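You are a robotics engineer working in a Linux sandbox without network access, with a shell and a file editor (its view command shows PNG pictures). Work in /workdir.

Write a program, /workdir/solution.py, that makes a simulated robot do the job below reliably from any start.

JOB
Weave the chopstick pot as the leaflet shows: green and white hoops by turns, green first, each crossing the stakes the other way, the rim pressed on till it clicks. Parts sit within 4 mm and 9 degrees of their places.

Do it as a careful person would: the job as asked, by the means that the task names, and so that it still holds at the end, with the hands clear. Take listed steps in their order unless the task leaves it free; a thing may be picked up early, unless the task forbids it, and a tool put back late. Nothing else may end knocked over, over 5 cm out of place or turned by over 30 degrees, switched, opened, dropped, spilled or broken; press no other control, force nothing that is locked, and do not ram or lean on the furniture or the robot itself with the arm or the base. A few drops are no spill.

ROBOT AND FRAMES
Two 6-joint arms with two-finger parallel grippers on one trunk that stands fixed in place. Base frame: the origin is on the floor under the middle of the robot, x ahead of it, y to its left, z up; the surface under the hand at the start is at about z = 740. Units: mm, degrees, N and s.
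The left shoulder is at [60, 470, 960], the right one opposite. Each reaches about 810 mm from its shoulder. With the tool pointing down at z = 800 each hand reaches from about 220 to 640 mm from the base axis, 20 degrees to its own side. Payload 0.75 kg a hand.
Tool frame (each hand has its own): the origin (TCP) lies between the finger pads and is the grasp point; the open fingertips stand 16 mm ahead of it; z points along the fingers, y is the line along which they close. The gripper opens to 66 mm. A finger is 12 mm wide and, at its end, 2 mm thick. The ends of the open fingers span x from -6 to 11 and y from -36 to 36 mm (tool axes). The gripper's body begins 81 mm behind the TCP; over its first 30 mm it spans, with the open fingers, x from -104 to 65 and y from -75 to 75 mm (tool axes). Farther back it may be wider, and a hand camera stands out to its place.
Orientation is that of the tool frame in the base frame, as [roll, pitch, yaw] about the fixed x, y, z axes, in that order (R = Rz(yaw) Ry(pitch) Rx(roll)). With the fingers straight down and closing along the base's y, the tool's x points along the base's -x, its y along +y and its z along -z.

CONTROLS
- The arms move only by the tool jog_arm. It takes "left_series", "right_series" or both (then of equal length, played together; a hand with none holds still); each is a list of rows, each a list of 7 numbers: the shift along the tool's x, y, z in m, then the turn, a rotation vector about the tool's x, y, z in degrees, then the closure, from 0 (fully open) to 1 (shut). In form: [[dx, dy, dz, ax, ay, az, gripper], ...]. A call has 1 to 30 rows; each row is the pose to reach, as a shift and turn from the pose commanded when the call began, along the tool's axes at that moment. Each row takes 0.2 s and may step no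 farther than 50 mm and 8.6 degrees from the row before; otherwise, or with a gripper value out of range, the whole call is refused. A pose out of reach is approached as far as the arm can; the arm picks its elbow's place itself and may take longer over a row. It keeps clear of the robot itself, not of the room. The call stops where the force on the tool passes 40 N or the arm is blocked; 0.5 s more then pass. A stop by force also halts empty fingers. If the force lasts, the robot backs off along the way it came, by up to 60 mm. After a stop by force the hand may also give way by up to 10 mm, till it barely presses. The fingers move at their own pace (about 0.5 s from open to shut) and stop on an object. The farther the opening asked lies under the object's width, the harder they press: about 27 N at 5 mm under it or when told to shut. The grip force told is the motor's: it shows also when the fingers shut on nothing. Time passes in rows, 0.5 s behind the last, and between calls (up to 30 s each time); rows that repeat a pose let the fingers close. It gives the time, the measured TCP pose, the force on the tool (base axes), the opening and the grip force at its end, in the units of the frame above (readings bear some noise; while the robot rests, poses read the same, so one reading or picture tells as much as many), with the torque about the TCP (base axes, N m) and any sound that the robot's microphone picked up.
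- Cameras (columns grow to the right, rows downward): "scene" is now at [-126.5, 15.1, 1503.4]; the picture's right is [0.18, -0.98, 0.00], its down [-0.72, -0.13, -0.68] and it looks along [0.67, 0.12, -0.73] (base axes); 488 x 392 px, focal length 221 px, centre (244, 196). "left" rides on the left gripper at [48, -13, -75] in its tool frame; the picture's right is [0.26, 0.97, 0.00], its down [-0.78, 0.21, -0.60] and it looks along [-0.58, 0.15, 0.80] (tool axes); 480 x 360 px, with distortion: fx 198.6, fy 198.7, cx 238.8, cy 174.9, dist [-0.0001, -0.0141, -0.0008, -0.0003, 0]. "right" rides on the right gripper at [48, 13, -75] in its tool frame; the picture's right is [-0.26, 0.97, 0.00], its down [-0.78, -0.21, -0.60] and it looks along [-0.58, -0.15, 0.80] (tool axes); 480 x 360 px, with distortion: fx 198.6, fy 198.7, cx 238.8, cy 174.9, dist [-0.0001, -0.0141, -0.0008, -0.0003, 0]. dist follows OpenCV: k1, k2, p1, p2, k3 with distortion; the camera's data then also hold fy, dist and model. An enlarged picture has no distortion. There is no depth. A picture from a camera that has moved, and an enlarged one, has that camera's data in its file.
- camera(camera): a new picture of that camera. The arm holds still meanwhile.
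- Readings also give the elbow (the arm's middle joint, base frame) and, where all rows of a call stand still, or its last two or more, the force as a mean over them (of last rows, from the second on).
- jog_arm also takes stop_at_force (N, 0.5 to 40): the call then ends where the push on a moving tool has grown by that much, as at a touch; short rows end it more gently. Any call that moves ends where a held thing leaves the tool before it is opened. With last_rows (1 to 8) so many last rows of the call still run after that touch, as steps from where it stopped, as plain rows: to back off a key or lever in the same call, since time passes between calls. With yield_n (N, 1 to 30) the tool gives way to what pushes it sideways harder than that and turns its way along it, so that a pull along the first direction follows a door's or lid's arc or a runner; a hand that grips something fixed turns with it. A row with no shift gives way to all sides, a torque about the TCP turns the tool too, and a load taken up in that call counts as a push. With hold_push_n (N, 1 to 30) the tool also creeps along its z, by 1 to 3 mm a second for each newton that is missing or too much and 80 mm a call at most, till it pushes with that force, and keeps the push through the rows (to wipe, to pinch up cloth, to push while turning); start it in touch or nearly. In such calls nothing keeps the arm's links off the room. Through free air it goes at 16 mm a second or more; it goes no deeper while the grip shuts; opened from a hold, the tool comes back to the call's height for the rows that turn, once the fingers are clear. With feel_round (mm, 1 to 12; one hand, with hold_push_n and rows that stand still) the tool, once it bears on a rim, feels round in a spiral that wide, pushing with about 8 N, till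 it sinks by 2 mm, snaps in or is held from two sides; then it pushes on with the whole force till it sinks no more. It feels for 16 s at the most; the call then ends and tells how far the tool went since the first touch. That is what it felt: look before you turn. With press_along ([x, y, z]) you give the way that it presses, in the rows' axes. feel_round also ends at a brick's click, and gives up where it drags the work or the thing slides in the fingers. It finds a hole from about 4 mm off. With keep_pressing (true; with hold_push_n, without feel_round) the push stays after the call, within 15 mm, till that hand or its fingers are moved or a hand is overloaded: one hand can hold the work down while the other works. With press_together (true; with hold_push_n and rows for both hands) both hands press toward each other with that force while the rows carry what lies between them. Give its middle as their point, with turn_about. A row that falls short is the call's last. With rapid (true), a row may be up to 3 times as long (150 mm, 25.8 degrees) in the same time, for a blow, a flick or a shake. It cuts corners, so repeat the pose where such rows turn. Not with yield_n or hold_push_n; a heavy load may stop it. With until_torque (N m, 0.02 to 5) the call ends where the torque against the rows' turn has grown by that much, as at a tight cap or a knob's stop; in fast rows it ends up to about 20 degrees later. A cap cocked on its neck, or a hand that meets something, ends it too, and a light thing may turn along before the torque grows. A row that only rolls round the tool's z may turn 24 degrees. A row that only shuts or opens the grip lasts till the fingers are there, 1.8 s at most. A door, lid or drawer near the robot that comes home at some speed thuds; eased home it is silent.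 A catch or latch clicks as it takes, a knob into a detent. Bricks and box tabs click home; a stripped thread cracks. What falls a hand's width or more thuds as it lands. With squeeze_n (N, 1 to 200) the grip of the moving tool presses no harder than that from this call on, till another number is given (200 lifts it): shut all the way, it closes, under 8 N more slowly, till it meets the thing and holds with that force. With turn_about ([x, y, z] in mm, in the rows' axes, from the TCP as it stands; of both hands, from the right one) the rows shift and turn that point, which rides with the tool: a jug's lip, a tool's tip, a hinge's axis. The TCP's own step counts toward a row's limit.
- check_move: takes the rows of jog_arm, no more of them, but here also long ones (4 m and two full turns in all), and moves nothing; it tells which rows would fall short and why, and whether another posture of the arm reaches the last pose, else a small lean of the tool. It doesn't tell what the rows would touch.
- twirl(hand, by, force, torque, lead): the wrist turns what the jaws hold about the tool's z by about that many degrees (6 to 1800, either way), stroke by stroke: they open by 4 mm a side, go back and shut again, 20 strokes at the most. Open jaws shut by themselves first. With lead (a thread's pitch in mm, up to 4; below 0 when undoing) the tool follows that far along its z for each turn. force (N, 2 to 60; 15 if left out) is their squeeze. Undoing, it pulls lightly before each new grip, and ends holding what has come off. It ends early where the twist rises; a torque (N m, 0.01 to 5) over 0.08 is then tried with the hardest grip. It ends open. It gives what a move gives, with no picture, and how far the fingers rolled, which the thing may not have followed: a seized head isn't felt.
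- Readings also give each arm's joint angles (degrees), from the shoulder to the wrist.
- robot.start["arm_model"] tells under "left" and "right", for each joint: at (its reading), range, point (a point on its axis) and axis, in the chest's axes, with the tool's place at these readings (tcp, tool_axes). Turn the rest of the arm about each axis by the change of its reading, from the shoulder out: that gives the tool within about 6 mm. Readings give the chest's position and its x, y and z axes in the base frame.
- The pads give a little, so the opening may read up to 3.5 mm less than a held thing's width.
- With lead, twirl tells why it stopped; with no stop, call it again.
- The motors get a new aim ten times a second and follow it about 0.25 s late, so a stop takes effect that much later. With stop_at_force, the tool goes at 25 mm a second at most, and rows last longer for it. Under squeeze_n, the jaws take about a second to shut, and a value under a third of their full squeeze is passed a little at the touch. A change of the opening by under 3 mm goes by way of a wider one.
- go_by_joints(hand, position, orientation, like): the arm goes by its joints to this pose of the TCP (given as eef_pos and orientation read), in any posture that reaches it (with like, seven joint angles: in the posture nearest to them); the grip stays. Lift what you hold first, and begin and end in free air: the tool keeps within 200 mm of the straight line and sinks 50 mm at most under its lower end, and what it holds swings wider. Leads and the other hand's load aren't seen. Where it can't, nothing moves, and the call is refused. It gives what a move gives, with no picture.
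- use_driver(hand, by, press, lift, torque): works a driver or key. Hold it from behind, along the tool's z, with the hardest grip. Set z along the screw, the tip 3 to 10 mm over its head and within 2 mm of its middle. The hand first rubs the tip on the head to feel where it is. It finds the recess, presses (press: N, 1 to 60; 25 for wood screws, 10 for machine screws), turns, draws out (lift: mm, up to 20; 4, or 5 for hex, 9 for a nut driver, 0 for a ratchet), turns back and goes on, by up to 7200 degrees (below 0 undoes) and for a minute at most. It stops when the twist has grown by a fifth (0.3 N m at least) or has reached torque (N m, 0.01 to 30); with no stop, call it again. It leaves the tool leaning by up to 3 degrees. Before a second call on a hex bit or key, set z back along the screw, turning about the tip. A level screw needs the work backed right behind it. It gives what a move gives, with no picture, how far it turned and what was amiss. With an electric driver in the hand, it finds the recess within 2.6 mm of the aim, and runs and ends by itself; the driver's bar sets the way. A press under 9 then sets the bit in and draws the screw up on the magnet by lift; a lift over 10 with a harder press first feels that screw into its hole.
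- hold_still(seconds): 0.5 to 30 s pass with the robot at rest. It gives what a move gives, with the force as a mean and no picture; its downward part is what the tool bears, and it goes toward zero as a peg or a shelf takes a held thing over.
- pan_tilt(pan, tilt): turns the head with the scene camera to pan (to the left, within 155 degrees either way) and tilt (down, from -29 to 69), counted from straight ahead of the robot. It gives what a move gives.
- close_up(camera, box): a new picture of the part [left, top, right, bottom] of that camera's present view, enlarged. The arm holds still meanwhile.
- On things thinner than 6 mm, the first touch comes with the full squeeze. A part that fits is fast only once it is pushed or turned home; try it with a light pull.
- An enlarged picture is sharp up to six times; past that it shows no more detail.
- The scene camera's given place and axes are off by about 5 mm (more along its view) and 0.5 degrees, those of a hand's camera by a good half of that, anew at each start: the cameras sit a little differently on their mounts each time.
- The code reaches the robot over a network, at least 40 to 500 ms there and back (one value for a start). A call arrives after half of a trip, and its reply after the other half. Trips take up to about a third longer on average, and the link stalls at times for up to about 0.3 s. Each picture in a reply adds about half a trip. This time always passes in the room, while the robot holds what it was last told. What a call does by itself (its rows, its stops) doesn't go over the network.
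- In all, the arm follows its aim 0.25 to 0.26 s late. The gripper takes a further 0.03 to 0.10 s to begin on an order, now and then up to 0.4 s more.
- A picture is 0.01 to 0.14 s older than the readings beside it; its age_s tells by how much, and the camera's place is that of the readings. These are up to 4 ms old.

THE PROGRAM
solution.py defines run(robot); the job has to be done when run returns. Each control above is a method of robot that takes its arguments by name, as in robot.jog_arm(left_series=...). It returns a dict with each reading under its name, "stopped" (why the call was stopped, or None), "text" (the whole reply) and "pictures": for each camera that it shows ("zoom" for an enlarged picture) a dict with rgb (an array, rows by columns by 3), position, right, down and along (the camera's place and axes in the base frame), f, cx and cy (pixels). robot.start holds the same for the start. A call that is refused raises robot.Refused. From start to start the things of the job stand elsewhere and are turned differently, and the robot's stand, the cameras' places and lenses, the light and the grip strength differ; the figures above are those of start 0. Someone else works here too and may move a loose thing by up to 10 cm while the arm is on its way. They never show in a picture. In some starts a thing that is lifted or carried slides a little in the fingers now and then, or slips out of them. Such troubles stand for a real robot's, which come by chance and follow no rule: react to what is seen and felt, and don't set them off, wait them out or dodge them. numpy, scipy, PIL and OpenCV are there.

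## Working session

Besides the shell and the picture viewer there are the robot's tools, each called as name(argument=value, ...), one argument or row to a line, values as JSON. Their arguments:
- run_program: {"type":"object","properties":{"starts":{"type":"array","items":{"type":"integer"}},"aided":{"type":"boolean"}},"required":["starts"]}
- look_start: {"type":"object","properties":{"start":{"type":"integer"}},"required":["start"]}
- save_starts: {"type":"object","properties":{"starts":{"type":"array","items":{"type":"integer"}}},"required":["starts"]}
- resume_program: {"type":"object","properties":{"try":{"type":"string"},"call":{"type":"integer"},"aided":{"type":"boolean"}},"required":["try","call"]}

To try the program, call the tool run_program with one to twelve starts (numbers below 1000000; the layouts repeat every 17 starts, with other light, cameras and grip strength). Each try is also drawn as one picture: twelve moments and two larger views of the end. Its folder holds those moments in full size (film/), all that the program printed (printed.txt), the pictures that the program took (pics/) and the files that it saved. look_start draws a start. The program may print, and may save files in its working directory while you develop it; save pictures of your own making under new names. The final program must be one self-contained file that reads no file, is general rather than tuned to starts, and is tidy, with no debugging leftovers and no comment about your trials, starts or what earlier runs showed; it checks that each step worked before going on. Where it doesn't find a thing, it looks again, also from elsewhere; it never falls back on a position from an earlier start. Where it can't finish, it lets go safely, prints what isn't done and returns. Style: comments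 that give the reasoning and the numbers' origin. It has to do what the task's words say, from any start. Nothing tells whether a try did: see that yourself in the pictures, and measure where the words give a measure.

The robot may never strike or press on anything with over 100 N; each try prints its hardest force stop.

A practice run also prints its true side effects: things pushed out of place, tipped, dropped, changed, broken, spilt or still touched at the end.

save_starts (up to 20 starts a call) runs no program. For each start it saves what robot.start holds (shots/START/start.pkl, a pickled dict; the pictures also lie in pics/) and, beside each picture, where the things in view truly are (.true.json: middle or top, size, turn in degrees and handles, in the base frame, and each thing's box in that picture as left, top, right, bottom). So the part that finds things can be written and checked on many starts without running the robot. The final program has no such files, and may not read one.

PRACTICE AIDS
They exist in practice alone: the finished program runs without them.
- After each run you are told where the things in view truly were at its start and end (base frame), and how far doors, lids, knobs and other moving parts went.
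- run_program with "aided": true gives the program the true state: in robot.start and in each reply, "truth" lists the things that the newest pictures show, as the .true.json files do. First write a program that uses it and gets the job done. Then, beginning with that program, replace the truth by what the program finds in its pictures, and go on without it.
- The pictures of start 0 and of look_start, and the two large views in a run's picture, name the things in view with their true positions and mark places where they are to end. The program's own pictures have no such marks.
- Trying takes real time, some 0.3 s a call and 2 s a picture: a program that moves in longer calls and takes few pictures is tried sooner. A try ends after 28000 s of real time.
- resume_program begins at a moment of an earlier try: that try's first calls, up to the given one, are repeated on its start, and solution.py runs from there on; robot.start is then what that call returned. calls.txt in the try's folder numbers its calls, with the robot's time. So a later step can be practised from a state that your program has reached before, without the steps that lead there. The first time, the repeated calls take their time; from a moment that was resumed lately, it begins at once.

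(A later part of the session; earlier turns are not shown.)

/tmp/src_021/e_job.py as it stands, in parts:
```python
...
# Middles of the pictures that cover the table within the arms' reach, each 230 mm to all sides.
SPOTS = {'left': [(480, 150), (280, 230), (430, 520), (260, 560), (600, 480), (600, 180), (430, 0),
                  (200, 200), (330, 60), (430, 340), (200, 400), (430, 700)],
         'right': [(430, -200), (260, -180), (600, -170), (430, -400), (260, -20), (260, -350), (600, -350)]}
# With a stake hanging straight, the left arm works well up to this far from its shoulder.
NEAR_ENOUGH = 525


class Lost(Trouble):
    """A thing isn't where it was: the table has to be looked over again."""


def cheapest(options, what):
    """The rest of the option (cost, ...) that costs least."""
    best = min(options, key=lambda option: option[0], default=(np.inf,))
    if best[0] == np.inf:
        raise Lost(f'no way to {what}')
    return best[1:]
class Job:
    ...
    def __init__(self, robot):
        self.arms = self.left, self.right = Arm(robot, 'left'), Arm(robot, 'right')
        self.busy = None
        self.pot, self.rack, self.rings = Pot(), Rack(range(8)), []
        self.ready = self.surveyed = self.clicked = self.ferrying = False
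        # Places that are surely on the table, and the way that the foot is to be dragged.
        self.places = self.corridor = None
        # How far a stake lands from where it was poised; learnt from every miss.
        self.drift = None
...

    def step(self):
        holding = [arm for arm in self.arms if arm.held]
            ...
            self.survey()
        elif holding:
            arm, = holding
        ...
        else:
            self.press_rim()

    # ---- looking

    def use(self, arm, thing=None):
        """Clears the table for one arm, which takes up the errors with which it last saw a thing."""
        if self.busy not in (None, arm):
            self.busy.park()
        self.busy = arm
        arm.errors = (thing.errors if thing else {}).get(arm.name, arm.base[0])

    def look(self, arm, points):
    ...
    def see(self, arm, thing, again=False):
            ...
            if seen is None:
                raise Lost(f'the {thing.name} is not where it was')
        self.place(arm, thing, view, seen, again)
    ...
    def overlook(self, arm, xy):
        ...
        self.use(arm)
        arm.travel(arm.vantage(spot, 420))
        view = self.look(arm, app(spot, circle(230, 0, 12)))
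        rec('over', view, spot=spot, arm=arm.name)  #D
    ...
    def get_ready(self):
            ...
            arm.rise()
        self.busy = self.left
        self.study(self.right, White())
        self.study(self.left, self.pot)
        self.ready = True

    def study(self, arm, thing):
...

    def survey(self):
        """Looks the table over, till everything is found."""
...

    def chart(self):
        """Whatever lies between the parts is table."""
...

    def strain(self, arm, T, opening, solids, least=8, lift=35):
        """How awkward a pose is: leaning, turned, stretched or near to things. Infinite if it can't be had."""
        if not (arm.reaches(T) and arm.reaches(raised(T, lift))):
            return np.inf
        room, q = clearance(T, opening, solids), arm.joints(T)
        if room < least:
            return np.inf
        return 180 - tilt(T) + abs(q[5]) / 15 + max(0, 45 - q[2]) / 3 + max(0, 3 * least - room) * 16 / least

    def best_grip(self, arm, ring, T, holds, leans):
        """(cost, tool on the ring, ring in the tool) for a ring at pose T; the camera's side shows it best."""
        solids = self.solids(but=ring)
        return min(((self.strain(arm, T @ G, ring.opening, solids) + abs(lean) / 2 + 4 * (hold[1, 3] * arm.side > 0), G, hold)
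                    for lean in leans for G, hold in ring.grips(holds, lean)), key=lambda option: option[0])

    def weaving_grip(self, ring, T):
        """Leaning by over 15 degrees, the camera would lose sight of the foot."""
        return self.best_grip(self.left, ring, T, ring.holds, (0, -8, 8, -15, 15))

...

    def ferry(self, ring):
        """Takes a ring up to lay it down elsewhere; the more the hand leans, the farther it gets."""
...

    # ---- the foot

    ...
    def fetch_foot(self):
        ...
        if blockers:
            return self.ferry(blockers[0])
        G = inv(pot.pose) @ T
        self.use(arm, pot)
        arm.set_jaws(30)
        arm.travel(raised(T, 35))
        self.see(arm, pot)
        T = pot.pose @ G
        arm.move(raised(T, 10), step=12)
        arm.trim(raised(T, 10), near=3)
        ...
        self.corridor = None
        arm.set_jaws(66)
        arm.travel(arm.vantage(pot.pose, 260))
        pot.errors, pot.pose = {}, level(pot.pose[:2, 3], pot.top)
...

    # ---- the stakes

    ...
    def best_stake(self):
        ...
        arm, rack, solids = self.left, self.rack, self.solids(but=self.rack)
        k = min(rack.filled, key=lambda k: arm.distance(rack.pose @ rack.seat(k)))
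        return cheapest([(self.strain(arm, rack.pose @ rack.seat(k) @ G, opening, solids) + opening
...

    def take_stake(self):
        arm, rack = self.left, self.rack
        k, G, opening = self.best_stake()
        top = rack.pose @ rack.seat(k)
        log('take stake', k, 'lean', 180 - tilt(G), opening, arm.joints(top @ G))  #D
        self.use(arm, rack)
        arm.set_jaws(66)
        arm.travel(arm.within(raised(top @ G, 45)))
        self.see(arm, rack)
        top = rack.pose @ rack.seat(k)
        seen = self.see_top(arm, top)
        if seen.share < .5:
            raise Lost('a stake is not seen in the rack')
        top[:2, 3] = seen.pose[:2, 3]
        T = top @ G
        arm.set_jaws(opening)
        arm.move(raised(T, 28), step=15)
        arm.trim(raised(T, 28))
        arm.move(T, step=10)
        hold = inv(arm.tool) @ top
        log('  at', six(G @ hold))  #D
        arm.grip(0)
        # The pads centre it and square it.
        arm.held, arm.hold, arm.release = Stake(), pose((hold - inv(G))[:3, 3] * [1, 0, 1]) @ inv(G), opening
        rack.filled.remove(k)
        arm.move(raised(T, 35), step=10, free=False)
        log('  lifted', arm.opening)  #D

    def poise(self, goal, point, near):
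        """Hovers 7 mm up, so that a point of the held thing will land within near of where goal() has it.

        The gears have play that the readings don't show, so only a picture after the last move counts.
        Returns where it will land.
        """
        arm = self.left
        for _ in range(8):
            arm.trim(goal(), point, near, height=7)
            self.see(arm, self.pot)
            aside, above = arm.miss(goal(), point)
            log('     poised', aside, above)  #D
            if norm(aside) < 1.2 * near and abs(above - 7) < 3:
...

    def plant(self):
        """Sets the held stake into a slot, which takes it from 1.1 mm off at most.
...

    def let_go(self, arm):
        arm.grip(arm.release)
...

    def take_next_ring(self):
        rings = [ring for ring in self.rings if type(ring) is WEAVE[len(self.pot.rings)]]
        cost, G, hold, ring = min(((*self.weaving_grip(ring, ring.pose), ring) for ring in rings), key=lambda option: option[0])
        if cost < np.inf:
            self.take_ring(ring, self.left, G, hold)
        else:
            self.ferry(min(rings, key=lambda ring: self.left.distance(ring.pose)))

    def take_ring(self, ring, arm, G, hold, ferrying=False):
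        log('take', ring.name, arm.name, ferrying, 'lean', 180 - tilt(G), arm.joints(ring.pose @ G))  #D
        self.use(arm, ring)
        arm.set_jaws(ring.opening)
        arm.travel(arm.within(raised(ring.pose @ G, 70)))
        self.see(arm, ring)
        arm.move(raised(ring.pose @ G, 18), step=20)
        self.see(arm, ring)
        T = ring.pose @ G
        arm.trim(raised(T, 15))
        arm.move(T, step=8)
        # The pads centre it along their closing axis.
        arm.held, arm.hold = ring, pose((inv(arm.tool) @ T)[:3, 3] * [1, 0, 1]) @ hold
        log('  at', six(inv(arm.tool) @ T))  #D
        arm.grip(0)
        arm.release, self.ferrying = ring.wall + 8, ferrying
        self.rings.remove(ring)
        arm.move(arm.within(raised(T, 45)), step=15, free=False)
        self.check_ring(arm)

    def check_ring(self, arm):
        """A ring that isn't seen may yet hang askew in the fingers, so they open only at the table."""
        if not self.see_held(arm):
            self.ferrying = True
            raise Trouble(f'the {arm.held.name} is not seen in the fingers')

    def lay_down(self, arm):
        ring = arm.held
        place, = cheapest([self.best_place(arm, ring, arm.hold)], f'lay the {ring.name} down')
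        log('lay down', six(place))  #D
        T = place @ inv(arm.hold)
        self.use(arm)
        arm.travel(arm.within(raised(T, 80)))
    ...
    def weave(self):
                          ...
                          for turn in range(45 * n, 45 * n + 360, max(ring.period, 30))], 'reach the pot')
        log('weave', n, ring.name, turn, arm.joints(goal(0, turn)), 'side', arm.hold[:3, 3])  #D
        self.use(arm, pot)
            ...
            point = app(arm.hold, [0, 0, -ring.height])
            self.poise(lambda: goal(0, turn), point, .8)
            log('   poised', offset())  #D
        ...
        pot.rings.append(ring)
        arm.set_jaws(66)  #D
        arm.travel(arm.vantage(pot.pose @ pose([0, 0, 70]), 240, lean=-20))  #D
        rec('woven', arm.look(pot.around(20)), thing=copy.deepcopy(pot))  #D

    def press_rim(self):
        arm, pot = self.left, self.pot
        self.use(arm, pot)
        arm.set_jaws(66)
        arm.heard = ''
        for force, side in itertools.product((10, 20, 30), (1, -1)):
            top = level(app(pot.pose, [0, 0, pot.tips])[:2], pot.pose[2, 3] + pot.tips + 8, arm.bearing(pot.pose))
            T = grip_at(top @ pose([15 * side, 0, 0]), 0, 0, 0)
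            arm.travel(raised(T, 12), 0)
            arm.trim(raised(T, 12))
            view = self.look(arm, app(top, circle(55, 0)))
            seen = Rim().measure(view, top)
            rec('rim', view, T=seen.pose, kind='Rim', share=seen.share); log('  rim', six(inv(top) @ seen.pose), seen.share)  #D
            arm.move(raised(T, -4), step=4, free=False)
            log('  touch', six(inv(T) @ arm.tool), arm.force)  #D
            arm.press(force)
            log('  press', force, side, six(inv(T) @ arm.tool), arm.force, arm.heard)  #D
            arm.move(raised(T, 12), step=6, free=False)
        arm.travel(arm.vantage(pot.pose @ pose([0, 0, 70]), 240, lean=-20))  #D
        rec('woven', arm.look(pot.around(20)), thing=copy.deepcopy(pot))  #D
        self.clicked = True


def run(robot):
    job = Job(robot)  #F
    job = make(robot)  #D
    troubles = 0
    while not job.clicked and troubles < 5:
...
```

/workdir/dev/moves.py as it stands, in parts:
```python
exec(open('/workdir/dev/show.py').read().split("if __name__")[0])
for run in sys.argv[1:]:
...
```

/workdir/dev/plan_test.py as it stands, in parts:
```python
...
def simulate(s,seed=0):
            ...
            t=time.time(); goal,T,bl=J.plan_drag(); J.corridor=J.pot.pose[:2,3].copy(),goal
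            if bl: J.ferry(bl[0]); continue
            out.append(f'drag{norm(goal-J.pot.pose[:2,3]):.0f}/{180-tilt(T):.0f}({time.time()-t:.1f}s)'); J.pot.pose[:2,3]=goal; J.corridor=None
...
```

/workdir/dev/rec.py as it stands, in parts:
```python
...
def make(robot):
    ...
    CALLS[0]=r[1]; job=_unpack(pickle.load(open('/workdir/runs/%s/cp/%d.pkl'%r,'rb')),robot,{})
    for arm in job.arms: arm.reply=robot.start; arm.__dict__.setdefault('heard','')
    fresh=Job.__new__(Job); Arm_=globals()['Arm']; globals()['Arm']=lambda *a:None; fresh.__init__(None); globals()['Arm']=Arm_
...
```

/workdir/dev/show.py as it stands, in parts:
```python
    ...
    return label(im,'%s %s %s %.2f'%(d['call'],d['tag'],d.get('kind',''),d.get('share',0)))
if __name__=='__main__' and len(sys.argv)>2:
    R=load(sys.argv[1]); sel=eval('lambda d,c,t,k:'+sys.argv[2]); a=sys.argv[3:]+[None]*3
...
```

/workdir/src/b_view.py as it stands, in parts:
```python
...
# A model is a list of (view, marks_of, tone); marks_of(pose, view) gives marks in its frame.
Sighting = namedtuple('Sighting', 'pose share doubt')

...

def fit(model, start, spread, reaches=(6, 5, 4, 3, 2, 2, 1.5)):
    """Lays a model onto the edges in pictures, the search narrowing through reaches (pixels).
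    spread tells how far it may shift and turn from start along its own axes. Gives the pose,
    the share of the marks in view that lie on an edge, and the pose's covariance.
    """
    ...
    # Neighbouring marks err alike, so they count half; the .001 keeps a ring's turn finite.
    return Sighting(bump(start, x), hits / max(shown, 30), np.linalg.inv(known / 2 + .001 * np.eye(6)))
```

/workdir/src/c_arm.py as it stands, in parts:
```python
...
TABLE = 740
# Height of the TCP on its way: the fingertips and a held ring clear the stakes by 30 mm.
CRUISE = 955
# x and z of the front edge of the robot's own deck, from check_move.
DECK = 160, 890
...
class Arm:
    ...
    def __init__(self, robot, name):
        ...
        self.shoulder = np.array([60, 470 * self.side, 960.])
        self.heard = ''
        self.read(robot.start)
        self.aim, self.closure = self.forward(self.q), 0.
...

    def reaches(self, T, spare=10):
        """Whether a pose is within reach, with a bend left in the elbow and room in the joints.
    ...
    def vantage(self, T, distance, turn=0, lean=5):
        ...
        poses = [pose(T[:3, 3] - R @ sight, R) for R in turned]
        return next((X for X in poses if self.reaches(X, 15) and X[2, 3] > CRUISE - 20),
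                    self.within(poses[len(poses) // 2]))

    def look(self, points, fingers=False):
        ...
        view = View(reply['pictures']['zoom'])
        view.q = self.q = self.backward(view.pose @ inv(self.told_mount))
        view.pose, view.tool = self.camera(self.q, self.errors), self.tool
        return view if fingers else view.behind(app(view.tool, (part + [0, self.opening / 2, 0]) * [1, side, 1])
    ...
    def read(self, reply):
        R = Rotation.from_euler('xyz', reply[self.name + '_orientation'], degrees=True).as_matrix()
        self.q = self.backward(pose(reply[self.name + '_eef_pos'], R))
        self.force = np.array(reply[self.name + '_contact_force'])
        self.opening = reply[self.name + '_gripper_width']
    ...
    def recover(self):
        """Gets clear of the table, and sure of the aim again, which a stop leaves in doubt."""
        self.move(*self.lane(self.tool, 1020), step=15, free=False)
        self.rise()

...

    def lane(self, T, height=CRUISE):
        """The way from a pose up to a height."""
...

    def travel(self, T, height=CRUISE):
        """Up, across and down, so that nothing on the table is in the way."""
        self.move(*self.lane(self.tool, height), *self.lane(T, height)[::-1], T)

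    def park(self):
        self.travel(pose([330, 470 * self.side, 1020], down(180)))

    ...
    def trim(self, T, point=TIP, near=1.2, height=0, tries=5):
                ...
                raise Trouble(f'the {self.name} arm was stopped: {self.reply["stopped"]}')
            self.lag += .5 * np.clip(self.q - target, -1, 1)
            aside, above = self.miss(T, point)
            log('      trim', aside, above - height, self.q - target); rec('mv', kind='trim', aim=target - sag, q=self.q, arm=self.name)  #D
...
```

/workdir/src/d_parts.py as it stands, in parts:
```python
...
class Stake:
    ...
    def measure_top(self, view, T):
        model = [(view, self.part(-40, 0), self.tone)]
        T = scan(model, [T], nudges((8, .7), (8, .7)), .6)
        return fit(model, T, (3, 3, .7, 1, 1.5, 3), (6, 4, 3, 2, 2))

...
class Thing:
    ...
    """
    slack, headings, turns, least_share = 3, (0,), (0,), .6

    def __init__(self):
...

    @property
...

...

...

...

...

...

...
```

```bash
cd /workdir; cat > /tmp/e3.py <<'E'
exec(open('/tmp/ed.py').read())
# ---- view
sub(B,"namedtuple('Sighting', 'pose share doubt')","namedtuple('Sighting', 'pose share shown doubt')")
sub(B,"""    the share of the marks in view that lie on an edge, and the pose's covariance.""",
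"""    the share of the marks in view that lie on an edge, the share in view, and the pose's covariance.""")
sub(B,"hits / max(shown, 30), np.linalg.inv(known / 2 + .001 * np.eye(6)))","hits / max(shown, 30), shown / len(gap),\n                    np.linalg.inv(known / 2 + .001 * np.eye(6)))")
# ---- arm
sub(A,"""# Height of the TCP on its way: the fingertips and a held ring clear the stakes by 30 mm.
CRUISE = 955
""","")
sub(A,"""        self.heard = ''
        self.read(robot.start)""","""        # The camera's told place and the told pose differ by up to a millimetre; skew makes them agree.
        self.heard, self.skew = '', np.zeros(6)
        self.read(robot.start)""")
sub(A,"""    def reaches(self, T, spare=10):""","""    @property
    def cruise(self):
        \"\"\"Height of the TCP on its way: the fingertips and what they hold clear the stakes by 20 mm.\"\"\"
        return 1062 if isinstance(self.held, Stake) else 955

    def reaches(self, T, spare=10):""")
sub(A,"""        return next((X for X in poses if self.reaches(X, 15) and X[2, 3] > CRUISE - 20),
                    self.within(poses[len(poses) // 2]))""","""        poses = [raised(X, max(0, self.cruise - X[2, 3])) for X in poses]
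        return next((X for X in poses if self.reaches(X, 15)), self.within(poses[len(poses) // 2]))""")
sub(A,"""        view.q = self.q = self.backward(view.pose @ inv(self.told_mount))
""","""        # A hand that bears on something may have crept on since the last reading.
        view.q = self.backward(view.pose @ inv(self.told_mount))
        self.skew, self.q = self.skew + (view.q - self.q) * self.settled, view.q
""")
sub(A,"""        self.q = self.backward(pose(reply[self.name + '_eef_pos'], R))
""","""        self.q, self.settled = self.backward(pose(reply[self.name + '_eef_pos'], R)) + self.skew, False
""")
sub(A,"""        self.move(*self.lane(self.tool, 1020), step=15, free=False)
        self.rise()""","""        self.move(self.tool, *self.lane(self.tool, max(1020, self.cruise)), step=15, free=False)
        self.rise()""")
sub(A,"""    def lane(self, T, height=CRUISE):""","""    def lane(self, T, height):""")
sub(A,"""    def travel(self, T, height=CRUISE):
        \"\"\"Up, across and down, so that nothing on the table is in the way.\"\"\"
        self.move(*self.lane(self.tool, height), *self.lane(T, height)[::-1], T)""","""    def travel(self, T):
        \"\"\"Up, across and down, so that nothing on the table is in the way.\"\"\"
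        self.move(*self.lane(self.tool, self.cruise), *self.lane(T, self.cruise)[::-1], T)""")
sub(A,"self.travel(pose([330, 470 * self.side, 1020], down(180)))","self.travel(pose([330, 470 * self.side, max(1020, self.cruise)], down(180)))")
sub(A,"""            self.lag += .5 * np.clip(self.q - target, -1, 1)
""","""            self.lag, self.settled = self.lag + .5 * np.clip(self.q - target, -1, 1), True
""")
# ---- parts
sub(D,"""        T = scan(model, [T], nudges((8, .7), (8, .7)), .6)
        return fit(model, T, (3, 3, .7, 1, 1.5, 3), (6, 4, 3, 2, 2))""","""        starts = [scan(model, [raised(T, dz)], nudges((7, .7), (7, .7)), .6) for dz in (0, -3, 3)]
        return best_of(fit(model, T, (3, 3, 1.5, 1, 1.5, 3), (6, 4, 3, 2, 2)) for T in starts)""")
sub(B,"""def fit(model, start""","""def best_of(sightings):
    return max(sightings, key=lambda seen: seen.share)


def fit(model, start""")
sub(D,"""        seen = fit(self.model(view), T, (4, 4, 4, 6, 6, 6), (8, 6, 4, 3, 2, 2, 1.5))
""","""        # A thin wall's two edges are easily taken for one another, so nearby tilts are tried too.
        seen = best_of(fit(self.model(view), bump(tips, [0, 0, 0, x, y, 0]) @ inv(tips) @ T, (4, 4, 4, 6, 6, 6),
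                           (8, 6, 4, 3, 2, 2, 1.5)) for x, y in ((0, 0), (4, 0), (-4, 0), (0, 4), (0, -4)))
""")
sub(D,"    slack, headings, turns, least_share = 3, (0,), (0,), .6\n","    slack, headings, turns, least_share, least_shown = 3, (0,), (0,), .6, .3\n")
sub(D,"""        return sorted(filter(self.sure, found), key=lambda seen: apart(seen.pose, near))
""","""        found = [seen for seen in found if self.sure(seen) and seen.shown > self.least_shown]
        return sorted(found, key=lambda seen: apart(seen.pose, near))
""")
sub(D,"""        found = []
        for _, T in view.search(self, near[:3, 3], half)[:5]:
            T = scan(self.model(view), [T @ spin(turn) for turn in self.turns], nudges((6, 2), (6, 2)), 1.5)
            found.append(self.measure(view, T))
""","""        found = [self.measure(view, T) for T in self.guesses(view, near, half)]
""")
sub(D,"""    def find(self, view, near, half):""","""    def guesses(self, view, near, half):
        return [scan(self.model(view), [T @ spin(turn) for turn in self.turns], nudges((6, 2), (6, 2)), 1.5)
                for _, T in view.search(self, near[:3, 3], half)[:5]]

    def find(self, view, near, half):""")
sub(D,"    slack, headings, least_share = 4, range(0, 180, 5), .78\n","    # With neither end in view, it could be taken to stand one or two slots off.\n    slack, headings, least_share, least_shown = 4, range(0, 180, 5), .78, .65\n")
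sub(D,"""    name, tone, rise = 'white hoop', np.array([-.6, 0, 1, 0]), .55
    # The tone is blind to shadows, but takes green for white.""","""    name, tone, rise = 'white hoop', np.array([-.6, 0, 1, -.5]), .55
    # The tone is blind to shadows; from afar, plain blue shows its thin wall better.""")
between(D,"    def __init__(self):\n        super().__init__()\n        self.rings = []","    def place(self, n):","""    least_shown = .15

    def __init__(self):
        super().__init__()
        self.rings = []

    @property
    def least_share(self):
        \"\"\"Single stakes lean by half a millimetre, and their shadows blur the foot's edge.\"\"\"
        return .45 if self.filled else .6

""")
between(D,"    def model(self, view, T=None):\n        \"\"\"Once all","    def around(self, margin):\n        heights","""    def top_hoop(self, T, view):
        place = self.place(len(self.rings) - 1)
        return moved(place, Hoop.shape.outline(T @ place, view))

    def model(self, view, T=None):
        \"\"\"Once all stakes stand, it is they that matter. A hoop has play on them, so only the last one counts.\"\"\"
        return (super().model(view, T) + [(view, self.stakes, Stake.tone)] * (len(self.filled) == 8)
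                + [(view, self.top_hoop, White.tone)] * (len(self.rings) == 8))

    def guesses(self, view, near, half):
        \"\"\"Stakes and hoops hide the foot from the quick search, so then every place is tried.\"\"\"
        if not self.filled:
            return super().guesses(view, near, half)
        model = [(view, self.stakes, Stake.tone), (view, self.outline, self.tone)]
        if self.rings:
            model[1] = view, self.top_hoop, self.rings[-1].tone
        T = scan(model, near @ nudges((half + 13, 27), (half + 13, 27)), nudges((12, 3), (12, 3)), 2)
        return [scan(model, [T @ spin(turn) for turn in range(-18, 19, 3)], nudges((6, 2), (6, 2)), 1.5)]

""")
E
python3 /tmp/e3.py; cat > /tmp/a.py <<'E'
exec(open('/workdir/dev/show.py').read().split("if __name__")[0])
ims=[]; rng=np.random.default_rng(0)
for run in ('021_start13','021_start12','021_start9','021_start4'):
    R=load(run); last=None; n=0
    for d in R:
        if d['tag']=='see' and d['kind']=='Pot' and d['share']>.6: last=d
        if d['tag'] in('over','woven') and last and last['state']['filled'] and d.get('arm','left')=='left':
            t=thing_of(d if d['tag']=='woven' else last); v=mk(d); T=last['T']
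            if d['tag']=='over' and apart(d['spot'],T)>130: continue
            if d['tag']=='woven' and len(t.rings) not in (1,4,5): continue
            a=rng.uniform(0,360); t0=time.time(); f=t.find(v,pose(rng.uniform(50,100)*way(a))@T@spin(rng.uniform(-10,10)),125)
            print(run,d['call'],d['tag'],len(t.filled),len(t.rings),[(round(s.share,2),round(s.shown,2),six(inv(T)@s.pose)) for s in f],'%.1fs'%(time.time()-t0)); n+=1
            if n>6: break
E
python3 /tmp/a.py | sed 's/np.float64//g; s/array//g'
```

```text
021_start13 306 woven 8 1 [((0.75), (0.91), ([-0.21,  1.46,  1.54,  0.25, -0.15, -1.46]))] 10.3s
021_start13 443 woven 8 4 [((0.71), (0.87), ([-1.17, -1.03, -0.36, -0.45,  0.02,  0.9 ]))] 7.4s
021_start13 463 over 8 4 [((0.85), (0.81), ([-1.46,  2.85,  6.24,  1.  ,  0.15,  3.22]))] 7.3s
021_start13 475 over 8 4 [((0.76), (0.54), ([-4.69,  3.77,  5.37,  1.29,  1.08,  2.06]))] 6.4s
021_start13 479 over 8 4 [((0.86), (0.62), ([-3.51,  3.76,  8.05,  0.78,  0.31,  3.79]))] 6.6s
021_start12 244 over 4 0 [((0.81), (0.79), ([ 49.75,  54.32, -37.71,  -4.09,   1.73, -11.79]))] 5.6s
021_start12 444 woven 8 1 [((0.85), (0.91), ([-0.45, -0.  ,  1.43,  0.23,  0.21,  0.11]))] 8.2s
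021_start12 472 over 8 0 [((0.86), (0.92), ([-0.73, -0.59,  2.85,  0.04,  0.05,  0.11]))] 8.4s
021_start12 595 woven 8 4 [((0.84), (0.87), ([-0.58,  0.55,  0.76,  0.03,  0.02, -0.06]))] 7.3s
021_start12 632 woven 8 5 [((0.72), (0.85), ([-0.54,  0.26,  1.7 ,  0.01, -0.13, -0.05]))] 5.9s
021_start12 686 over 8 5 [((0.79), (0.81), ([-1.95,  0.82,  3.32, -0.12, -0.1 , -0.21]))] 5.2s
021_start12 696 over 8 5 [((0.88), (0.55), ([-1.47,  1.12,  1.38, -0.15, -0.07, -0.38]))] 5.3s
021_start9 284 over 6 0 [((0.75), (0.64), ([ 0.5 , -0.28, -1.3 ,  0.09,  0.3 , -0.13]))] 5.9s
021_start9 299 over 6 0 [((0.75), (0.66), ([ 0.71, -0.16,  0.12, -0.53,  0.6 , -0.09]))] 5.5s
021_start4 456 woven 8 1 [((0.79), (0.89), ([-0.94,  1.88, -0.34,  0.66,  0.06, -0.16]))] 6.7s
021_start4 526 over 8 2 [((0.81), (0.57), ([ 0.36, -1.12, -1.7 ,  0.6 , -0.07, -0.54]))] 7.1s
021_start4 528 over 8 2 [] 9.7s
021_start4 558 over 8 2 [((0.82), (0.56), ([ 0.36, -0.85, -2.5 ,  0.61, -0.1 , -0.5 ]))] 10.7s
021_start4 560 over 8 2 [] 11.1s
021_start4 603 over 8 2 [((0.79), (0.57), ([ 0.78, -0.43,  0.17,  0.45, -0.04, -1.06]))] 10.5s
021_start4 605 over 8 2 [] 8.9s
```

```bash
cd /workdir; cat > /tmp/e4.py <<'E'
exec(open('/tmp/ed.py').read())
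between(E,"SPOTS = {","# With a stake hanging","""SPOTS = {'left': [(480, 150), (280, 230), (430, 500), (260, 560), (600, 480), (600, 180), (430, 0),
                  (200, 200), (330, 60), (430, 340), (200, 400), (430, 620)],
         'right': [(430, -200), (260, -180), (600, -170), (430, -400), (260, -20), (260, -350), (600, -350)]}
# A wall stands to the left of the table, at this y or farther, and 120 mm or more beyond any part.
WALL = 600
""")
between(E,"class Lost(Trouble)","def cheapest","""class Lost(Trouble):
    \"\"\"A thing isn't where it was. If none is named, the whole table has to be looked over again.\"\"\"

    def __init__(self, message, thing=None):
        super().__init__(message)
        self.thing = thing


""")
between(E,"        self.ready = self.surveyed","        # How far a stake lands","""        self.ready = self.surveyed = self.shaken = self.ferrying = self.done = False
        # The thing that has gone missing, the hand's pose that this step is after, and those that failed.
        self.sought, self.attempt, self.failed = None, None, []
        # Places that are surely on the table, and the way that the foot is to be dragged.
        self.places = self.corridor = None
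""")
between(E,"    def step(self):","        elif holding:","""    @property
    def progress(self):
        return len(self.pot.filled) + len(self.pot.rings)

    def step(self):
        holding, self.attempt = [arm for arm in self.arms if arm.held], None
        if self.shaken:
            self.busy.recover()
            self.shaken = False
        elif not self.ready:
            self.get_ready()
        elif self.sought:
            self.seek(self.sought)
        elif not self.surveyed:
            self.survey()
""")
sub(E,"""            self.press_rim()

""","""            self.press_rim()

    def heed(self, trouble):
        \"\"\"Sets the next steps on putting a trouble right.\"\"\"
        self.shaken = True
        if isinstance(trouble, Lost):
            self.sought, self.surveyed = trouble.thing, self.surveyed and trouble.thing is not None
        if self.attempt is not None:
            self.failed.append(self.attempt)

""")
sub(E,"        self.busy = None\n","        self.busy = self.left\n")
sub(E,"        if self.busy not in (None, arm):","        if self.busy is not arm:")
sub(E,"        self.busy = self.left\n        self.study(self.right","        self.study(self.right")
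sub(E,"raise Lost(f'the {thing.name} is not where it was')","raise Lost(f'the {thing.name} is not where it was', thing)")
sub(E,"        arm.travel(arm.vantage(spot, 420))\n","        arm.travel(arm.vantage(level((xy[0], min(xy[1], WALL - 140)), TABLE + 15), 420))\n")
sub(E,"""        self.ready = True
""","""        self.ready, self.sought = True, None
""")
between(E,"    def survey(self):","    def chart(self):","""    def seek(self, thing):
        \"\"\"Looks round a thing's old place from three sides; someone may have moved it by 100 mm.\"\"\"
        arm = self.left if isinstance(thing, Holder) else min(self.arms, key=lambda arm: arm.distance(thing.pose))
        self.use(arm)
        if not arm.held:
            arm.set_jaws(66)
        for turn, distance in ((0, 360), (50, 420), (-50, 420)):
            arm.travel(arm.vantage(level((thing.pose[0, 3], min(thing.pose[1, 3], WALL - 170)), thing.top), distance, turn))
            view = self.look(arm, thing.around(125))
            found = [seen for seen in thing.find(view, thing.pose, 125)
                     if all(other.room(seen.pose[:2, 3]) > 10 for other in self.things if other is not thing)]
            rec('seek', view, T=found[0].pose if found else None, T0=thing.pose, thing=copy.deepcopy(thing))  #D
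            if found:
                self.place(arm, thing, view, found[0])
                thing.pose, self.sought = thing.level(thing.pose), None
                return
        if isinstance(thing, Holder) and thing.filled:
            raise Lost(f'found no {thing.name}', thing)
        thing.pose = None
        raise Lost(f'the {thing.name} is nowhere near its old place')

    def survey(self):
        \"\"\"Looks the table over, till everything is found.\"\"\"
        found = [holder for holder in (self.pot, self.rack) if holder.pose is not None]
        spots = [(arm, xy) for arm in self.arms for xy in SPOTS[arm.name]]
        while spots and self.missing(found):
            # The white hoops and the rim mostly lie to the right, the rest to the left.
            side = self.left if {Pot, Rack, Green} & set(self.missing(found)) else self.right
            arm, xy = spots.pop(next((i for i, (arm, _) in enumerate(spots) if arm is side), 0))
            view, spot = self.overlook(arm, xy)
            for kind in self.missing(found):
                if arm is self.right and issubclass(kind, Holder):
                    continue
                for seen in {Pot: self.pot, Rack: self.rack}.get(kind, kind()).find(view, spot, 230):
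                    # The rim comes first, as its edges can pass for a white hoop's.
                    if kind in self.missing(found) and all(other.room(seen.pose[:2, 3]) > 10 for other in found):
                        thing = {Pot: self.pot, Rack: self.rack}.get(kind, kind())
                        self.place(arm, thing, view, seen)
                        thing.pose = thing.level(thing.pose)
                        found.append(thing)
        self.rings = [thing for thing in found if isinstance(thing, Ring)]
        if self.missing(found):
            raise Lost(f'found no {self.missing(found)[0].name}')
        if self.places is None:
            self.chart()
        self.surveyed = True

""")
between(E,"    def strain(self","    def weaving_grip","""    def strain(self, arm, T, opening, solids, least=8, lift=35):
        \"\"\"How awkward a pose is: leaning, turned, stretched, near to things or tried in vain. Infinite if it can't be had.\"\"\"
        if not (arm.reaches(T) and arm.reaches(raised(T, lift))):
            return np.inf
        room, q = clearance(T, opening, solids), arm.joints(T)
        if room < least or app(T, BODY)[:, 1].max() > max(WALL, self.places[:, 1].max() + 120):
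            return np.inf
        # Within 30 mm and 14 degrees (a quarter in the axes) counts as the same pose.
        tried = sum(apart(T, X) < 30 and abs(T - X)[:3, :3].max() < .25 for X in self.failed)
        return 180 - tilt(T) + abs(q[5]) / 15 + max(0, 45 - q[2]) / 3 + max(0, 3 * least - room) * 16 / least + 40 * tried

    def best_grip(self, arm, ring, T, holds, leans):
        \"\"\"(cost, tool on the ring, ring in the tool) for a ring at pose T; the camera's side shows it best.\"\"\"
        solids = self.solids(but=ring)
        return min(((self.strain(arm, T @ G, ring.opening, solids) + risk + 4 * (hold[1, 3] * arm.side > 0), G, hold)
                    for lean in leans for risk, G, hold in ring.grips(holds, lean)), key=lambda option: option[0])

""")
between(D,"    def grips(self, holds, lean):","    @property\n    def opening","""    def grips(self, holds, lean):
        \"\"\"(risk, tool on the ring, ring in the tool once the jaws have shut). A rolled hand may squeeze it out.\"\"\"
        return [(abs(lean) / 2 + roll ** 2 / 10, grip_at(hold, 7 - roll / 26, turn, lean, roll), inv(grip_at(hold, 7, turn, lean)))
                for hold in holds for turn in (0, 180) for roll in self.rolls if np.hypot(lean, roll) < 42]

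""")
between(E,"    def ferry(self, ring):","    # ---- the foot","""    def ferries(self, ring):
        \"\"\"Ways to take a ring up and lay it down elsewhere; the more the hand leans, the farther it gets.\"\"\"
        for arm, lean in itertools.product(self.arms, (0, -12, -22, -30)):
            cost, G, hold = self.best_grip(arm, ring, ring.pose, ring.holds + ring.other_holds, [lean])
            if cost < np.inf:
                yield cost + self.best_place(arm, ring, hold)[0], ring, arm, G, hold, True

""")
sub(E,"            return self.ferry(blockers[0])\n","            return self.take_ring(*cheapest(self.ferries(blockers[0]), f'move a {blockers[0].name}'))\n")
sub(E,"        G = inv(pot.pose) @ T\n","        G, self.attempt = inv(pot.pose) @ T, T\n")
between(E,"        arm.set_jaws(66)\n        arm.travel(arm.vantage(pot.pose, 260))","    # ---- the stakes","""        pot.errors, pot.pose, self.sought = {}, pot.level(pot.pose), pot

""")
between(E,"    def take_stake(self):","    def plant(self):","""    def take_stake(self):
        arm, rack = self.left, self.rack
        k, G, opening = self.best_stake()
        self.attempt = rack.pose @ rack.seat(k) @ G
        log('take stake', k, 'lean', 180 - tilt(G), opening, arm.joints(self.attempt))  #D
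        self.use(arm, rack)
        arm.set_jaws(66)
        arm.travel(arm.within(raised(self.attempt, 45)))
        self.see(arm, rack)
        top = rack.pose @ rack.seat(k)
        seen = self.see_top(arm, top)
        # Against another stake it doesn't show, but the open jaws allow for its sway.
        if seen.share > .6:
            top[:3, 3] += np.clip(seen.pose - top, -5, 5)[:3, 3]
        T = top @ G
        arm.set_jaws(opening)
        arm.move(raised(T, 28), step=15)
        arm.trim(raised(T, 28))
        arm.move(T, step=10)
        hold = inv(arm.tool) @ top
        log('  at', six(G @ hold))  #D
        arm.grip(0)
        if arm.opening < EMPTY:
            arm.grip(opening)
            raise Lost('the fingers missed the stake', rack)
        # The pads centre it and square it.
        arm.held, arm.hold, arm.release = Stake(), pose((hold - inv(G))[:3, 3] * [1, 0, 1]) @ inv(G), opening
        rack.filled.remove(k)
        arm.move(raised(T, 35), step=10, free=False)
        log('  lifted', arm.opening)  #D

    def poise(self, goal, point, near, height=7):
        \"\"\"Hovers so that a point of the held thing will land within near of where goal() has it.

        The gears have play that the readings don't show, so only a picture after the last move counts.
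        Returns where it will land.
        \"\"\"
        arm = self.left
        for count in range(8):
            arm.trim(goal(), point, near, height)
            self.see(arm, self.pot)
            aside, above = arm.miss(goal(), point)
            log('     poised', aside, above)  #D
            if norm(aside) < (1.2 + .1 * count) * near and abs(above - height) < 3:
                return aside
        raise Trouble(f'the {arm.held.name} cannot be brought over its place')

""")
sub(E,"NEAR_ENOUGH = 525\n","NEAR_ENOUGH = 525\n# Empty jaws read 0; on a stake they read 1 mm or more.\nEMPTY = .5\n")
sub(E,"""        k = min(rack.filled, key=""","""        if not rack.filled:
            raise Trouble('no stake is left in the rack')
        k = min(rack.filled, key=""")
between(E,"        self.use(arm, pot)\n        # Its end passes","    def let_go","""        self.attempt = goal(-pot.depth)
        self.use(arm, pot)
        arm.travel(arm.within(raised(goal(0), arm.cruise - goal(0)[2, 3])))
        self.check_grip(arm)
        self.see(arm, pot)
        arm.travel(goal(14))
        self.see_held(arm)
        self.see(arm, pot)
        for _ in range(8):
            point = app(arm.hold, Stake.end)
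            aimed = self.poise(lambda: goal(0, -self.drift), point, .7) - self.drift
            # The foot's top stops it at 0; the bevel of the mouth holds it at -2, till it is pushed harder.
            for depth in (8, 12):
                arm.sink(point, end()[2] + depth)
                self.see(arm, pot)
                log('   sunk', end(), 'aimed', aimed, 'drift', self.drift, arm.force)  #D
                if not -3.5 < end()[2] < -1.3:
                    break
            if end()[2] < -3:
                arm.move(goal(2 - pot.depth), step=5, free=False)
                log('   in', end(), arm.force)  #D
                if end()[2] < -10:
                    break
            if self.see_held(arm):
                # The end lies where the camera's ray through it meets the top of the foot.
                ray = app(arm.tool @ arm.hold, Stake.end) - (arm.tool @ arm.mount)[:3, 3]
                landed = (end() - ray * end()[2] / ray[2])[:2]
                self.drift += .5 * np.clip(landed - aimed - self.drift, -3, 3)
                log('   blocked', end(), 'landed', landed)  #D
            arm.move(goal(12), step=8, free=False)
            self.check_grip(arm)
            self.see_held(arm)
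        else:
            raise Trouble('the stake does not find its slot')
        for force in (10, 18):
            arm.press(force)
            log('   pressed', force, end(), arm.force)  #D
        self.let_go(arm)
        pot.filled.add(k)
        self.see(arm, pot)
        if self.see_top(arm, pot.pose @ pot.seat(k)).share < .5:
            log('   NOT SEEN')  #D

    def check_grip(self, arm):
        if arm.opening < EMPTY:
            arm.held = None
            raise Lost('the stake has slipped from the fingers')

""")
between(E,"    def take_next_ring(self):","    def check_ring","""    def take_next_ring(self):
        \"\"\"Takes the handiest one; if even that is awkward (a cost over 50), it may first be brought nearer.\"\"\"
        rings = [ring for ring in self.rings if type(ring) is WEAVE[len(self.pot.rings)]]
        options = []
        for ring in rings:
            cost, G, hold = self.weaving_grip(ring, ring.pose)
            options.append((cost, ring, self.left, G, hold, False))
        if min(option[0] for option in options) > 50:
            options += self.ferries(min(rings, key=lambda ring: self.left.distance(ring.pose)))
        self.take_ring(*cheapest(options, f'take a {rings[0].name}'))

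    def take_ring(self, ring, arm, G, hold, ferrying):
        self.attempt = ring.pose @ G
        log('take', ring.name, arm.name, ferrying, 'lean', 180 - tilt(G), arm.joints(ring.pose @ G))  #D
        self.use(arm, ring)
        arm.set_jaws(ring.opening)
        arm.travel(arm.within(raised(ring.pose @ G, 70)))
        self.see(arm, ring)
        arm.move(raised(ring.pose @ G, 18), step=20)
        self.see(arm, ring)
        T = ring.pose @ G
        arm.trim(raised(T, 15))
        # Stretched out, the arm may stop 3 mm short; by the second time it has learnt that.
        for _ in range(3):
            arm.move(T, step=8)
            log('  at', six(inv(arm.tool) @ T))  #D
            if arm.miss(T, TIP)[1] < 1.5:
                break
            arm.move(raised(T, 10), step=8)
        # The pads centre it along their closing axis.
        arm.hold, arm.release = pose((inv(arm.tool) @ T)[:3, 3] * [1, 0, 1]) @ hold, ring.wall + 8
        arm.grip(0)
        arm.held, self.ferrying = ring, ferrying
        self.rings.remove(ring)
        arm.move(arm.within(raised(T, 45)), step=15, free=False)
        if not self.see_held(arm):
            if ring.find(arm.look(ring.around(45)), ring.pose, 30):
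                arm.held = None
                self.rings.append(ring)
                raise Trouble(f'the fingers missed the {ring.name}')
            self.check_ring(arm)

""")
sub(E,"""        log('weave', n,""","""        self.attempt = goal(0, turn)
        log('weave', n,""")
sub(E,"""        self.use(arm, pot)
        arm.travel(goal(25, turn))
        self.see(arm, pot)
        for _ in range(4):
            arm.move(goal(14, turn), step=8, free=False)
""","""        self.use(arm, pot)
        arm.travel(goal(28, turn))
        self.see(arm, pot)
        for _ in range(4):
            arm.move(goal(ring.hover + 7, turn), step=8, free=False)
""")
sub(E,"self.poise(lambda: goal(0, turn), point, .8)","self.poise(lambda: goal(0, turn), point, .8, ring.hover)")
sub(E,"""        arm.set_jaws(66)  #D
        arm.travel(arm.vantage(pot.pose @ pose([0, 0, 70]), 240, lean=-20))  #D
        rec('woven', arm.look(pot.around(20)), thing=copy.deepcopy(pot))  #D

    def press_rim""","""        rec('after', arm.look(pot.around(10)), thing=copy.deepcopy(pot))  #D
        arm.set_jaws(66)  #D
        arm.travel(arm.vantage(pot.pose @ pose([0, 0, 70]), 240, lean=-20))  #D
        rec('woven', arm.look(pot.around(20)), thing=copy.deepcopy(pot))  #D

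    def press_rim""")
sub(D,"radius, period, wall, height, pitch = 43, 90, 1.4, 14.3, 15","radius, period, wall, height, pitch, hover = 43, 90, 1.4, 14.3, 15, 7")
sub(D,"    radius, period, wall, height = 44.25, 1, 12.5, 14\n","    # It is poised higher than a hoop, as it hides the tips.\n    radius, period, wall, height, hover = 44.25, 1, 12.5, 14, 16\n")
between(E,"        self.clicked = True",None,"""        self.done = True

    # ---- the end

    def put_down(self, arm):
        \"\"\"Frees the hand at the table, on the place with the most room that the arm reaches.\"\"\"
        room = np.min([thing.room(self.places) for thing in self.things], 0)
        height = Stake.length if isinstance(arm.held, Stake) else arm.held.height
        for xy in self.places[np.argsort(-room)]:
            T = level(xy, TABLE + height)
            T = T @ spin(arm.bearing(T) - heading(arm.hold[0, :2])) @ inv(arm.hold)
            if arm.reaches(T):
                arm.travel(raised(T, 15))
                arm.move(T, step=5, free=False)
                return self.let_go(arm)

    def finish(self):
        self.busy.recover()
        for arm in self.arms:
            if arm.held:
                self.use(arm)
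                self.put_down(arm)
        self.busy.park()


def run(robot):
    job, troubles = Job(robot), 0  #F
    job, troubles = make(robot), 0  #D
    while not job.done and troubles < 6:
        progress = job.progress
        try:
            checkpoint(job)  #D
            job.step()
        except (Trouble, robot.Refused) as trouble:
            log('TROUBLE', trouble)  #D
            print(f'Trying again: {trouble}.')
            job.heed(trouble)
            troubles += 1
        if job.progress > progress:
            troubles = 0
    try:
        job.finish()
    except (Trouble, robot.Refused) as trouble:
        print(f'The hands are not clear: {trouble}.')
    if job.done:
        print('The pot is woven, and its rim has clicked.')
    else:
        hoops = min(len(job.pot.rings), 8)
        print(f'Not done: {8 - len(job.pot.filled)} stakes and {8 - hoops} hoops are missing, and the rim is not pressed on.')
""")
sub('/workdir/dev/tail.py',"arm.__dict__.setdefault('heard','')","arm.__dict__.setdefault('heard',''); arm.__dict__.setdefault('skew',np.zeros(6)); arm.__dict__.setdefault('settled',False)")
sub('/workdir/dev/plan_test.py',"if bl: J.ferry(bl[0]); continue","if bl: J.take_ring(*cheapest(J.ferries(bl[0]),'move')); continue")
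E
python3 /tmp/e4.py && ./build.sh && (python3 dev/plan_test.py "range(0,17,2)" > /tmp/p0 2>&1 & python3 dev/plan_test.py "range(1,17,2)" > /tmp/p1 2>&1; wait; cat /tmp/p0 /tmp/p1 | sort -n)
```

```text
Traceback (most recent call last):
  File "/tmp/e4.py", line 365, in <module>
    sub('/workdir/dev/tail.py',"arm.__dict__.setdefault('heard','')","arm.__dict__.setdefault('heard',''); arm.__dict__.setdefault('skew',np.zeros(6)); arm.__dict__.setdefault('settled',False)")
    ~~~^^^^^^^^^^^^^^^^^^^^^^^^^^^^^^^^^^^^^^^^^^^^^^^^^^^^^^^^^^^^^^^^^^^^^^^^^^^^^^^^^^^^^^^^^^^^^^^^^^^^^^^^^^^^^^^^^^^^^^^^^^^^^^^^^^^^^^^^^^^^^^^^^^^^^^^^^^^^^^^^^^^^^^^^^^^^^^^^^^^^^^^^^^^
  File "<string>", line 2, in sub
AssertionError: ('/workdir/dev/tail.py', "arm.__dict__.setdefault('heard','')")
```

```bash
cd /workdir; grep -l "setdefault('heard'" dev/*; cat > /tmp/e5.py <<'E'
exec(open('/tmp/ed.py').read())
sub('/workdir/dev/rec.py',"arm.__dict__.setdefault('heard','')","arm.__dict__.setdefault('heard',''); arm.__dict__.setdefault('skew',np.zeros(6)); arm.__dict__.setdefault('settled',False)")
sub('/workdir/dev/plan_test.py',"if bl: J.ferry(bl[0]); continue","if bl: J.take_ring(*cheapest(J.ferries(bl[0]),'move')); continue")
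E
python3 /tmp/e5.py && ./build.sh && (python3 dev/plan_test.py "range(0,17,2)" > /tmp/p0 2>&1 & python3 dev/plan_test.py "range(1,17,2)" > /tmp/p1 2>&1; wait; cat /tmp/p0 /tmp/p1 | sort -n)
```

```text
dev/rec.py
0 drag47/0(0.9s) pot505 5 4 6 3 7 2 0 1 [g] [w0/10] [g] wR>546 [w] [g] wR>546 [w] [g] wR>546 [w] rR>546 [r] 40s
1 drag99/5(0.9s) pot495 5 6 4 7 3 0 2 1 [g] wR>603 [w15/15] [g] wR>603 [w15/15] [g] wR>603 [w15/15] [g0/26] wR>603 [w0/10] rR>603 [r8/8] 54s
2 drag79/0(3.4s) pot497 2 3 1 4 0 5 7 6 [g] [w15/15] [g] wR>580 wL>374 [w] [g] wR12/12>580 [w] [g] wR22/22>580 [w] rR>580 [r] 58s
3 pot481 7 6 0 5 1 4 2 3 [g] [w] [g] [w15/15] [g] wR>537 [w] [g] wR>537 [w] rR>537 [r] 36s
4 pot473 7 0 6 1 5 2 4 3 [g] [w] [g] wR>587 [w8/8] [g] wR>587 [w] [g] wR>587 [w8/8] rR>587 [r] 39s
5 gL>411 drag170/20(0.8s) pot502 0 1 7 2 6 3 5/9 4/18 [g] [w] [g] wR>533 [w] [g] wR>533 [w] [g] wR>533 [w] rR>533 [r] 51s
6 drag128/5(1.8s) pot494 3 4 2 5 1 6 0 7/9 [g] wR>575 [w] [g] wR>575 [w] [g] wR>575 [w] [g] wR>575 [w] rR>575 [r] 57s
7 pot523 0 1 7 2 6 3 5 4 [g] wR>546 [w] [g] wR>546 [w] [g] wR>546 [w] [g] wR>546 [w] rR>546 [r] 45s
8 pot458 3 4 2 5 1 6 0 7 [g] [w] [g] [w] [g] wR>527 [w] [g8/8] wR>527 [w] rR>527 [r] 38s
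9 gL>397 drag158/20(0.7s) pot498 1 0 2 7 3 6/9 4w/24 5w/24 [g] wR>617 [w15/15] [g] wR12/12>605 [w8/8] [g] wR>605 [w8/8] [g] wR>617 [w15/15] rR12/12>593 [r] 50s
10 drag33/0(1.3s) pot505 4 5 3 6 2 7 1 0 [g] [w15/18] [g] wR>573 [w] [g] wR>573 [w] [g] wR>554 [w8/8] rR>573 [r8/8] 44s
11 gL>538 gL30/30>644 drag254/40(1.5s) pot497 2 3 1 4 0 5/18 7w/24 6w/24 [g] wR22/22>647 [w15/18] [g] wR12/12>647 [w15/18] [g] wR12/12>647 [w15/18] [g15/18] wR12/12>624 [w0/10] rR22/22>613 [r15/15] 56s
12 drag146/20(0.7s) pot496 6 7 5 0 4 1 3 2w/24 [g] [w15/18] [g] wR>626 [w0/10] [g] wR>626 [w0/10] [g] wR>626 [w0/10] rR>626 rL22/22>321 [r] 61s
13 drag125/15(0.8s) pot496 1 2 0 3 7 4 6 5 [g] wR>587 [w15/15] [g] wR>587 wL>353 [w] [g] wR>587 [w15/15] [g] wR>587 wL>321 [w] rR>587 [r] 65s
14 drag54/0(1.3s) pot495 5 6 4 7 3 0 2 1 [g] [w0/10] [g] wR>583 [w15/15] [g] wR>583 [w15/15] [g] wR>583 wL>321 [w] rR12/12>583 [r15/15] 55s
15 pot482 3 4 2 5 1 6 0 7 [g] [w] [g] [w8/13] [g] wR>536 [w] [g15/15] wR>536 [w] rR>536 [r] 32s
16 pot491 7 0 6 1 5 2 4 3 [g] [w] [g] [w] [g] wR>479 [w] [g] wR>479 [w] [r] 30s
```

```bash
cd /workdir; cat > /tmp/e6.py <<'E'
exec(open('/tmp/ed.py').read())
between(E,"    def press_rim(self):","    # ---- the end","""    def press_rim(self):
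        arm, pot, rim = self.left, self.pot, self.pot.rings[-1]
        self.use(arm, pot)
        arm.set_jaws(66)
        for force, side in itertools.product((8, 14, 22, 30), (1, -1)):
            top = level(app(pot.pose, [0, 0, pot.tips])[:2], pot.pose[2, 3] + pot.tips + 8, arm.bearing(pot.pose))
            T = grip_at(top @ pose([15 * side, 0, 0]), 0, 0, 0)
            arm.move(raised(T, 25))
            view = self.look(arm, app(top, circle(55, 0)))
            seen = rim.measure(view, top)
            rec('rim', view, T=seen.pose, kind='Rim', share=seen.share); log('  rim', six(inv(top) @ seen.pose), seen.share)  #D
            if seen.share > .5:
                T[:3, 3] += (seen.pose - top)[:3, 3]
            arm.trim(raised(T, 10))
            arm.move(raised(T, -3), step=4, free=False)
            log('  touch', six(inv(T) @ arm.tool), arm.force, arm.heard[-20:])  #D
            arm.press(force)
            log('  press', force, side, six(inv(T) @ arm.tool), arm.force, arm.heard[-20:])  #D
            arm.move(raised(T, 12), step=6, free=False)
            if side < 0 and 'click' in arm.heard:
                break
        for turn in (0, 60):  #D
            arm.travel(arm.vantage(pot.pose @ pose([0, 0, 70]), 260, turn, lean=-35))  #D
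            rec('woven', arm.look(pot.around(20)), thing=copy.deepcopy(pot))  #D
        self.done = True

""")
sub(E,"        self.ferrying = True\n        turn, =","        self.ferrying, arm.heard = True, ''\n        turn, =")
E
python3 /tmp/e6.py && ./build.sh
```

```text
(no output)
```

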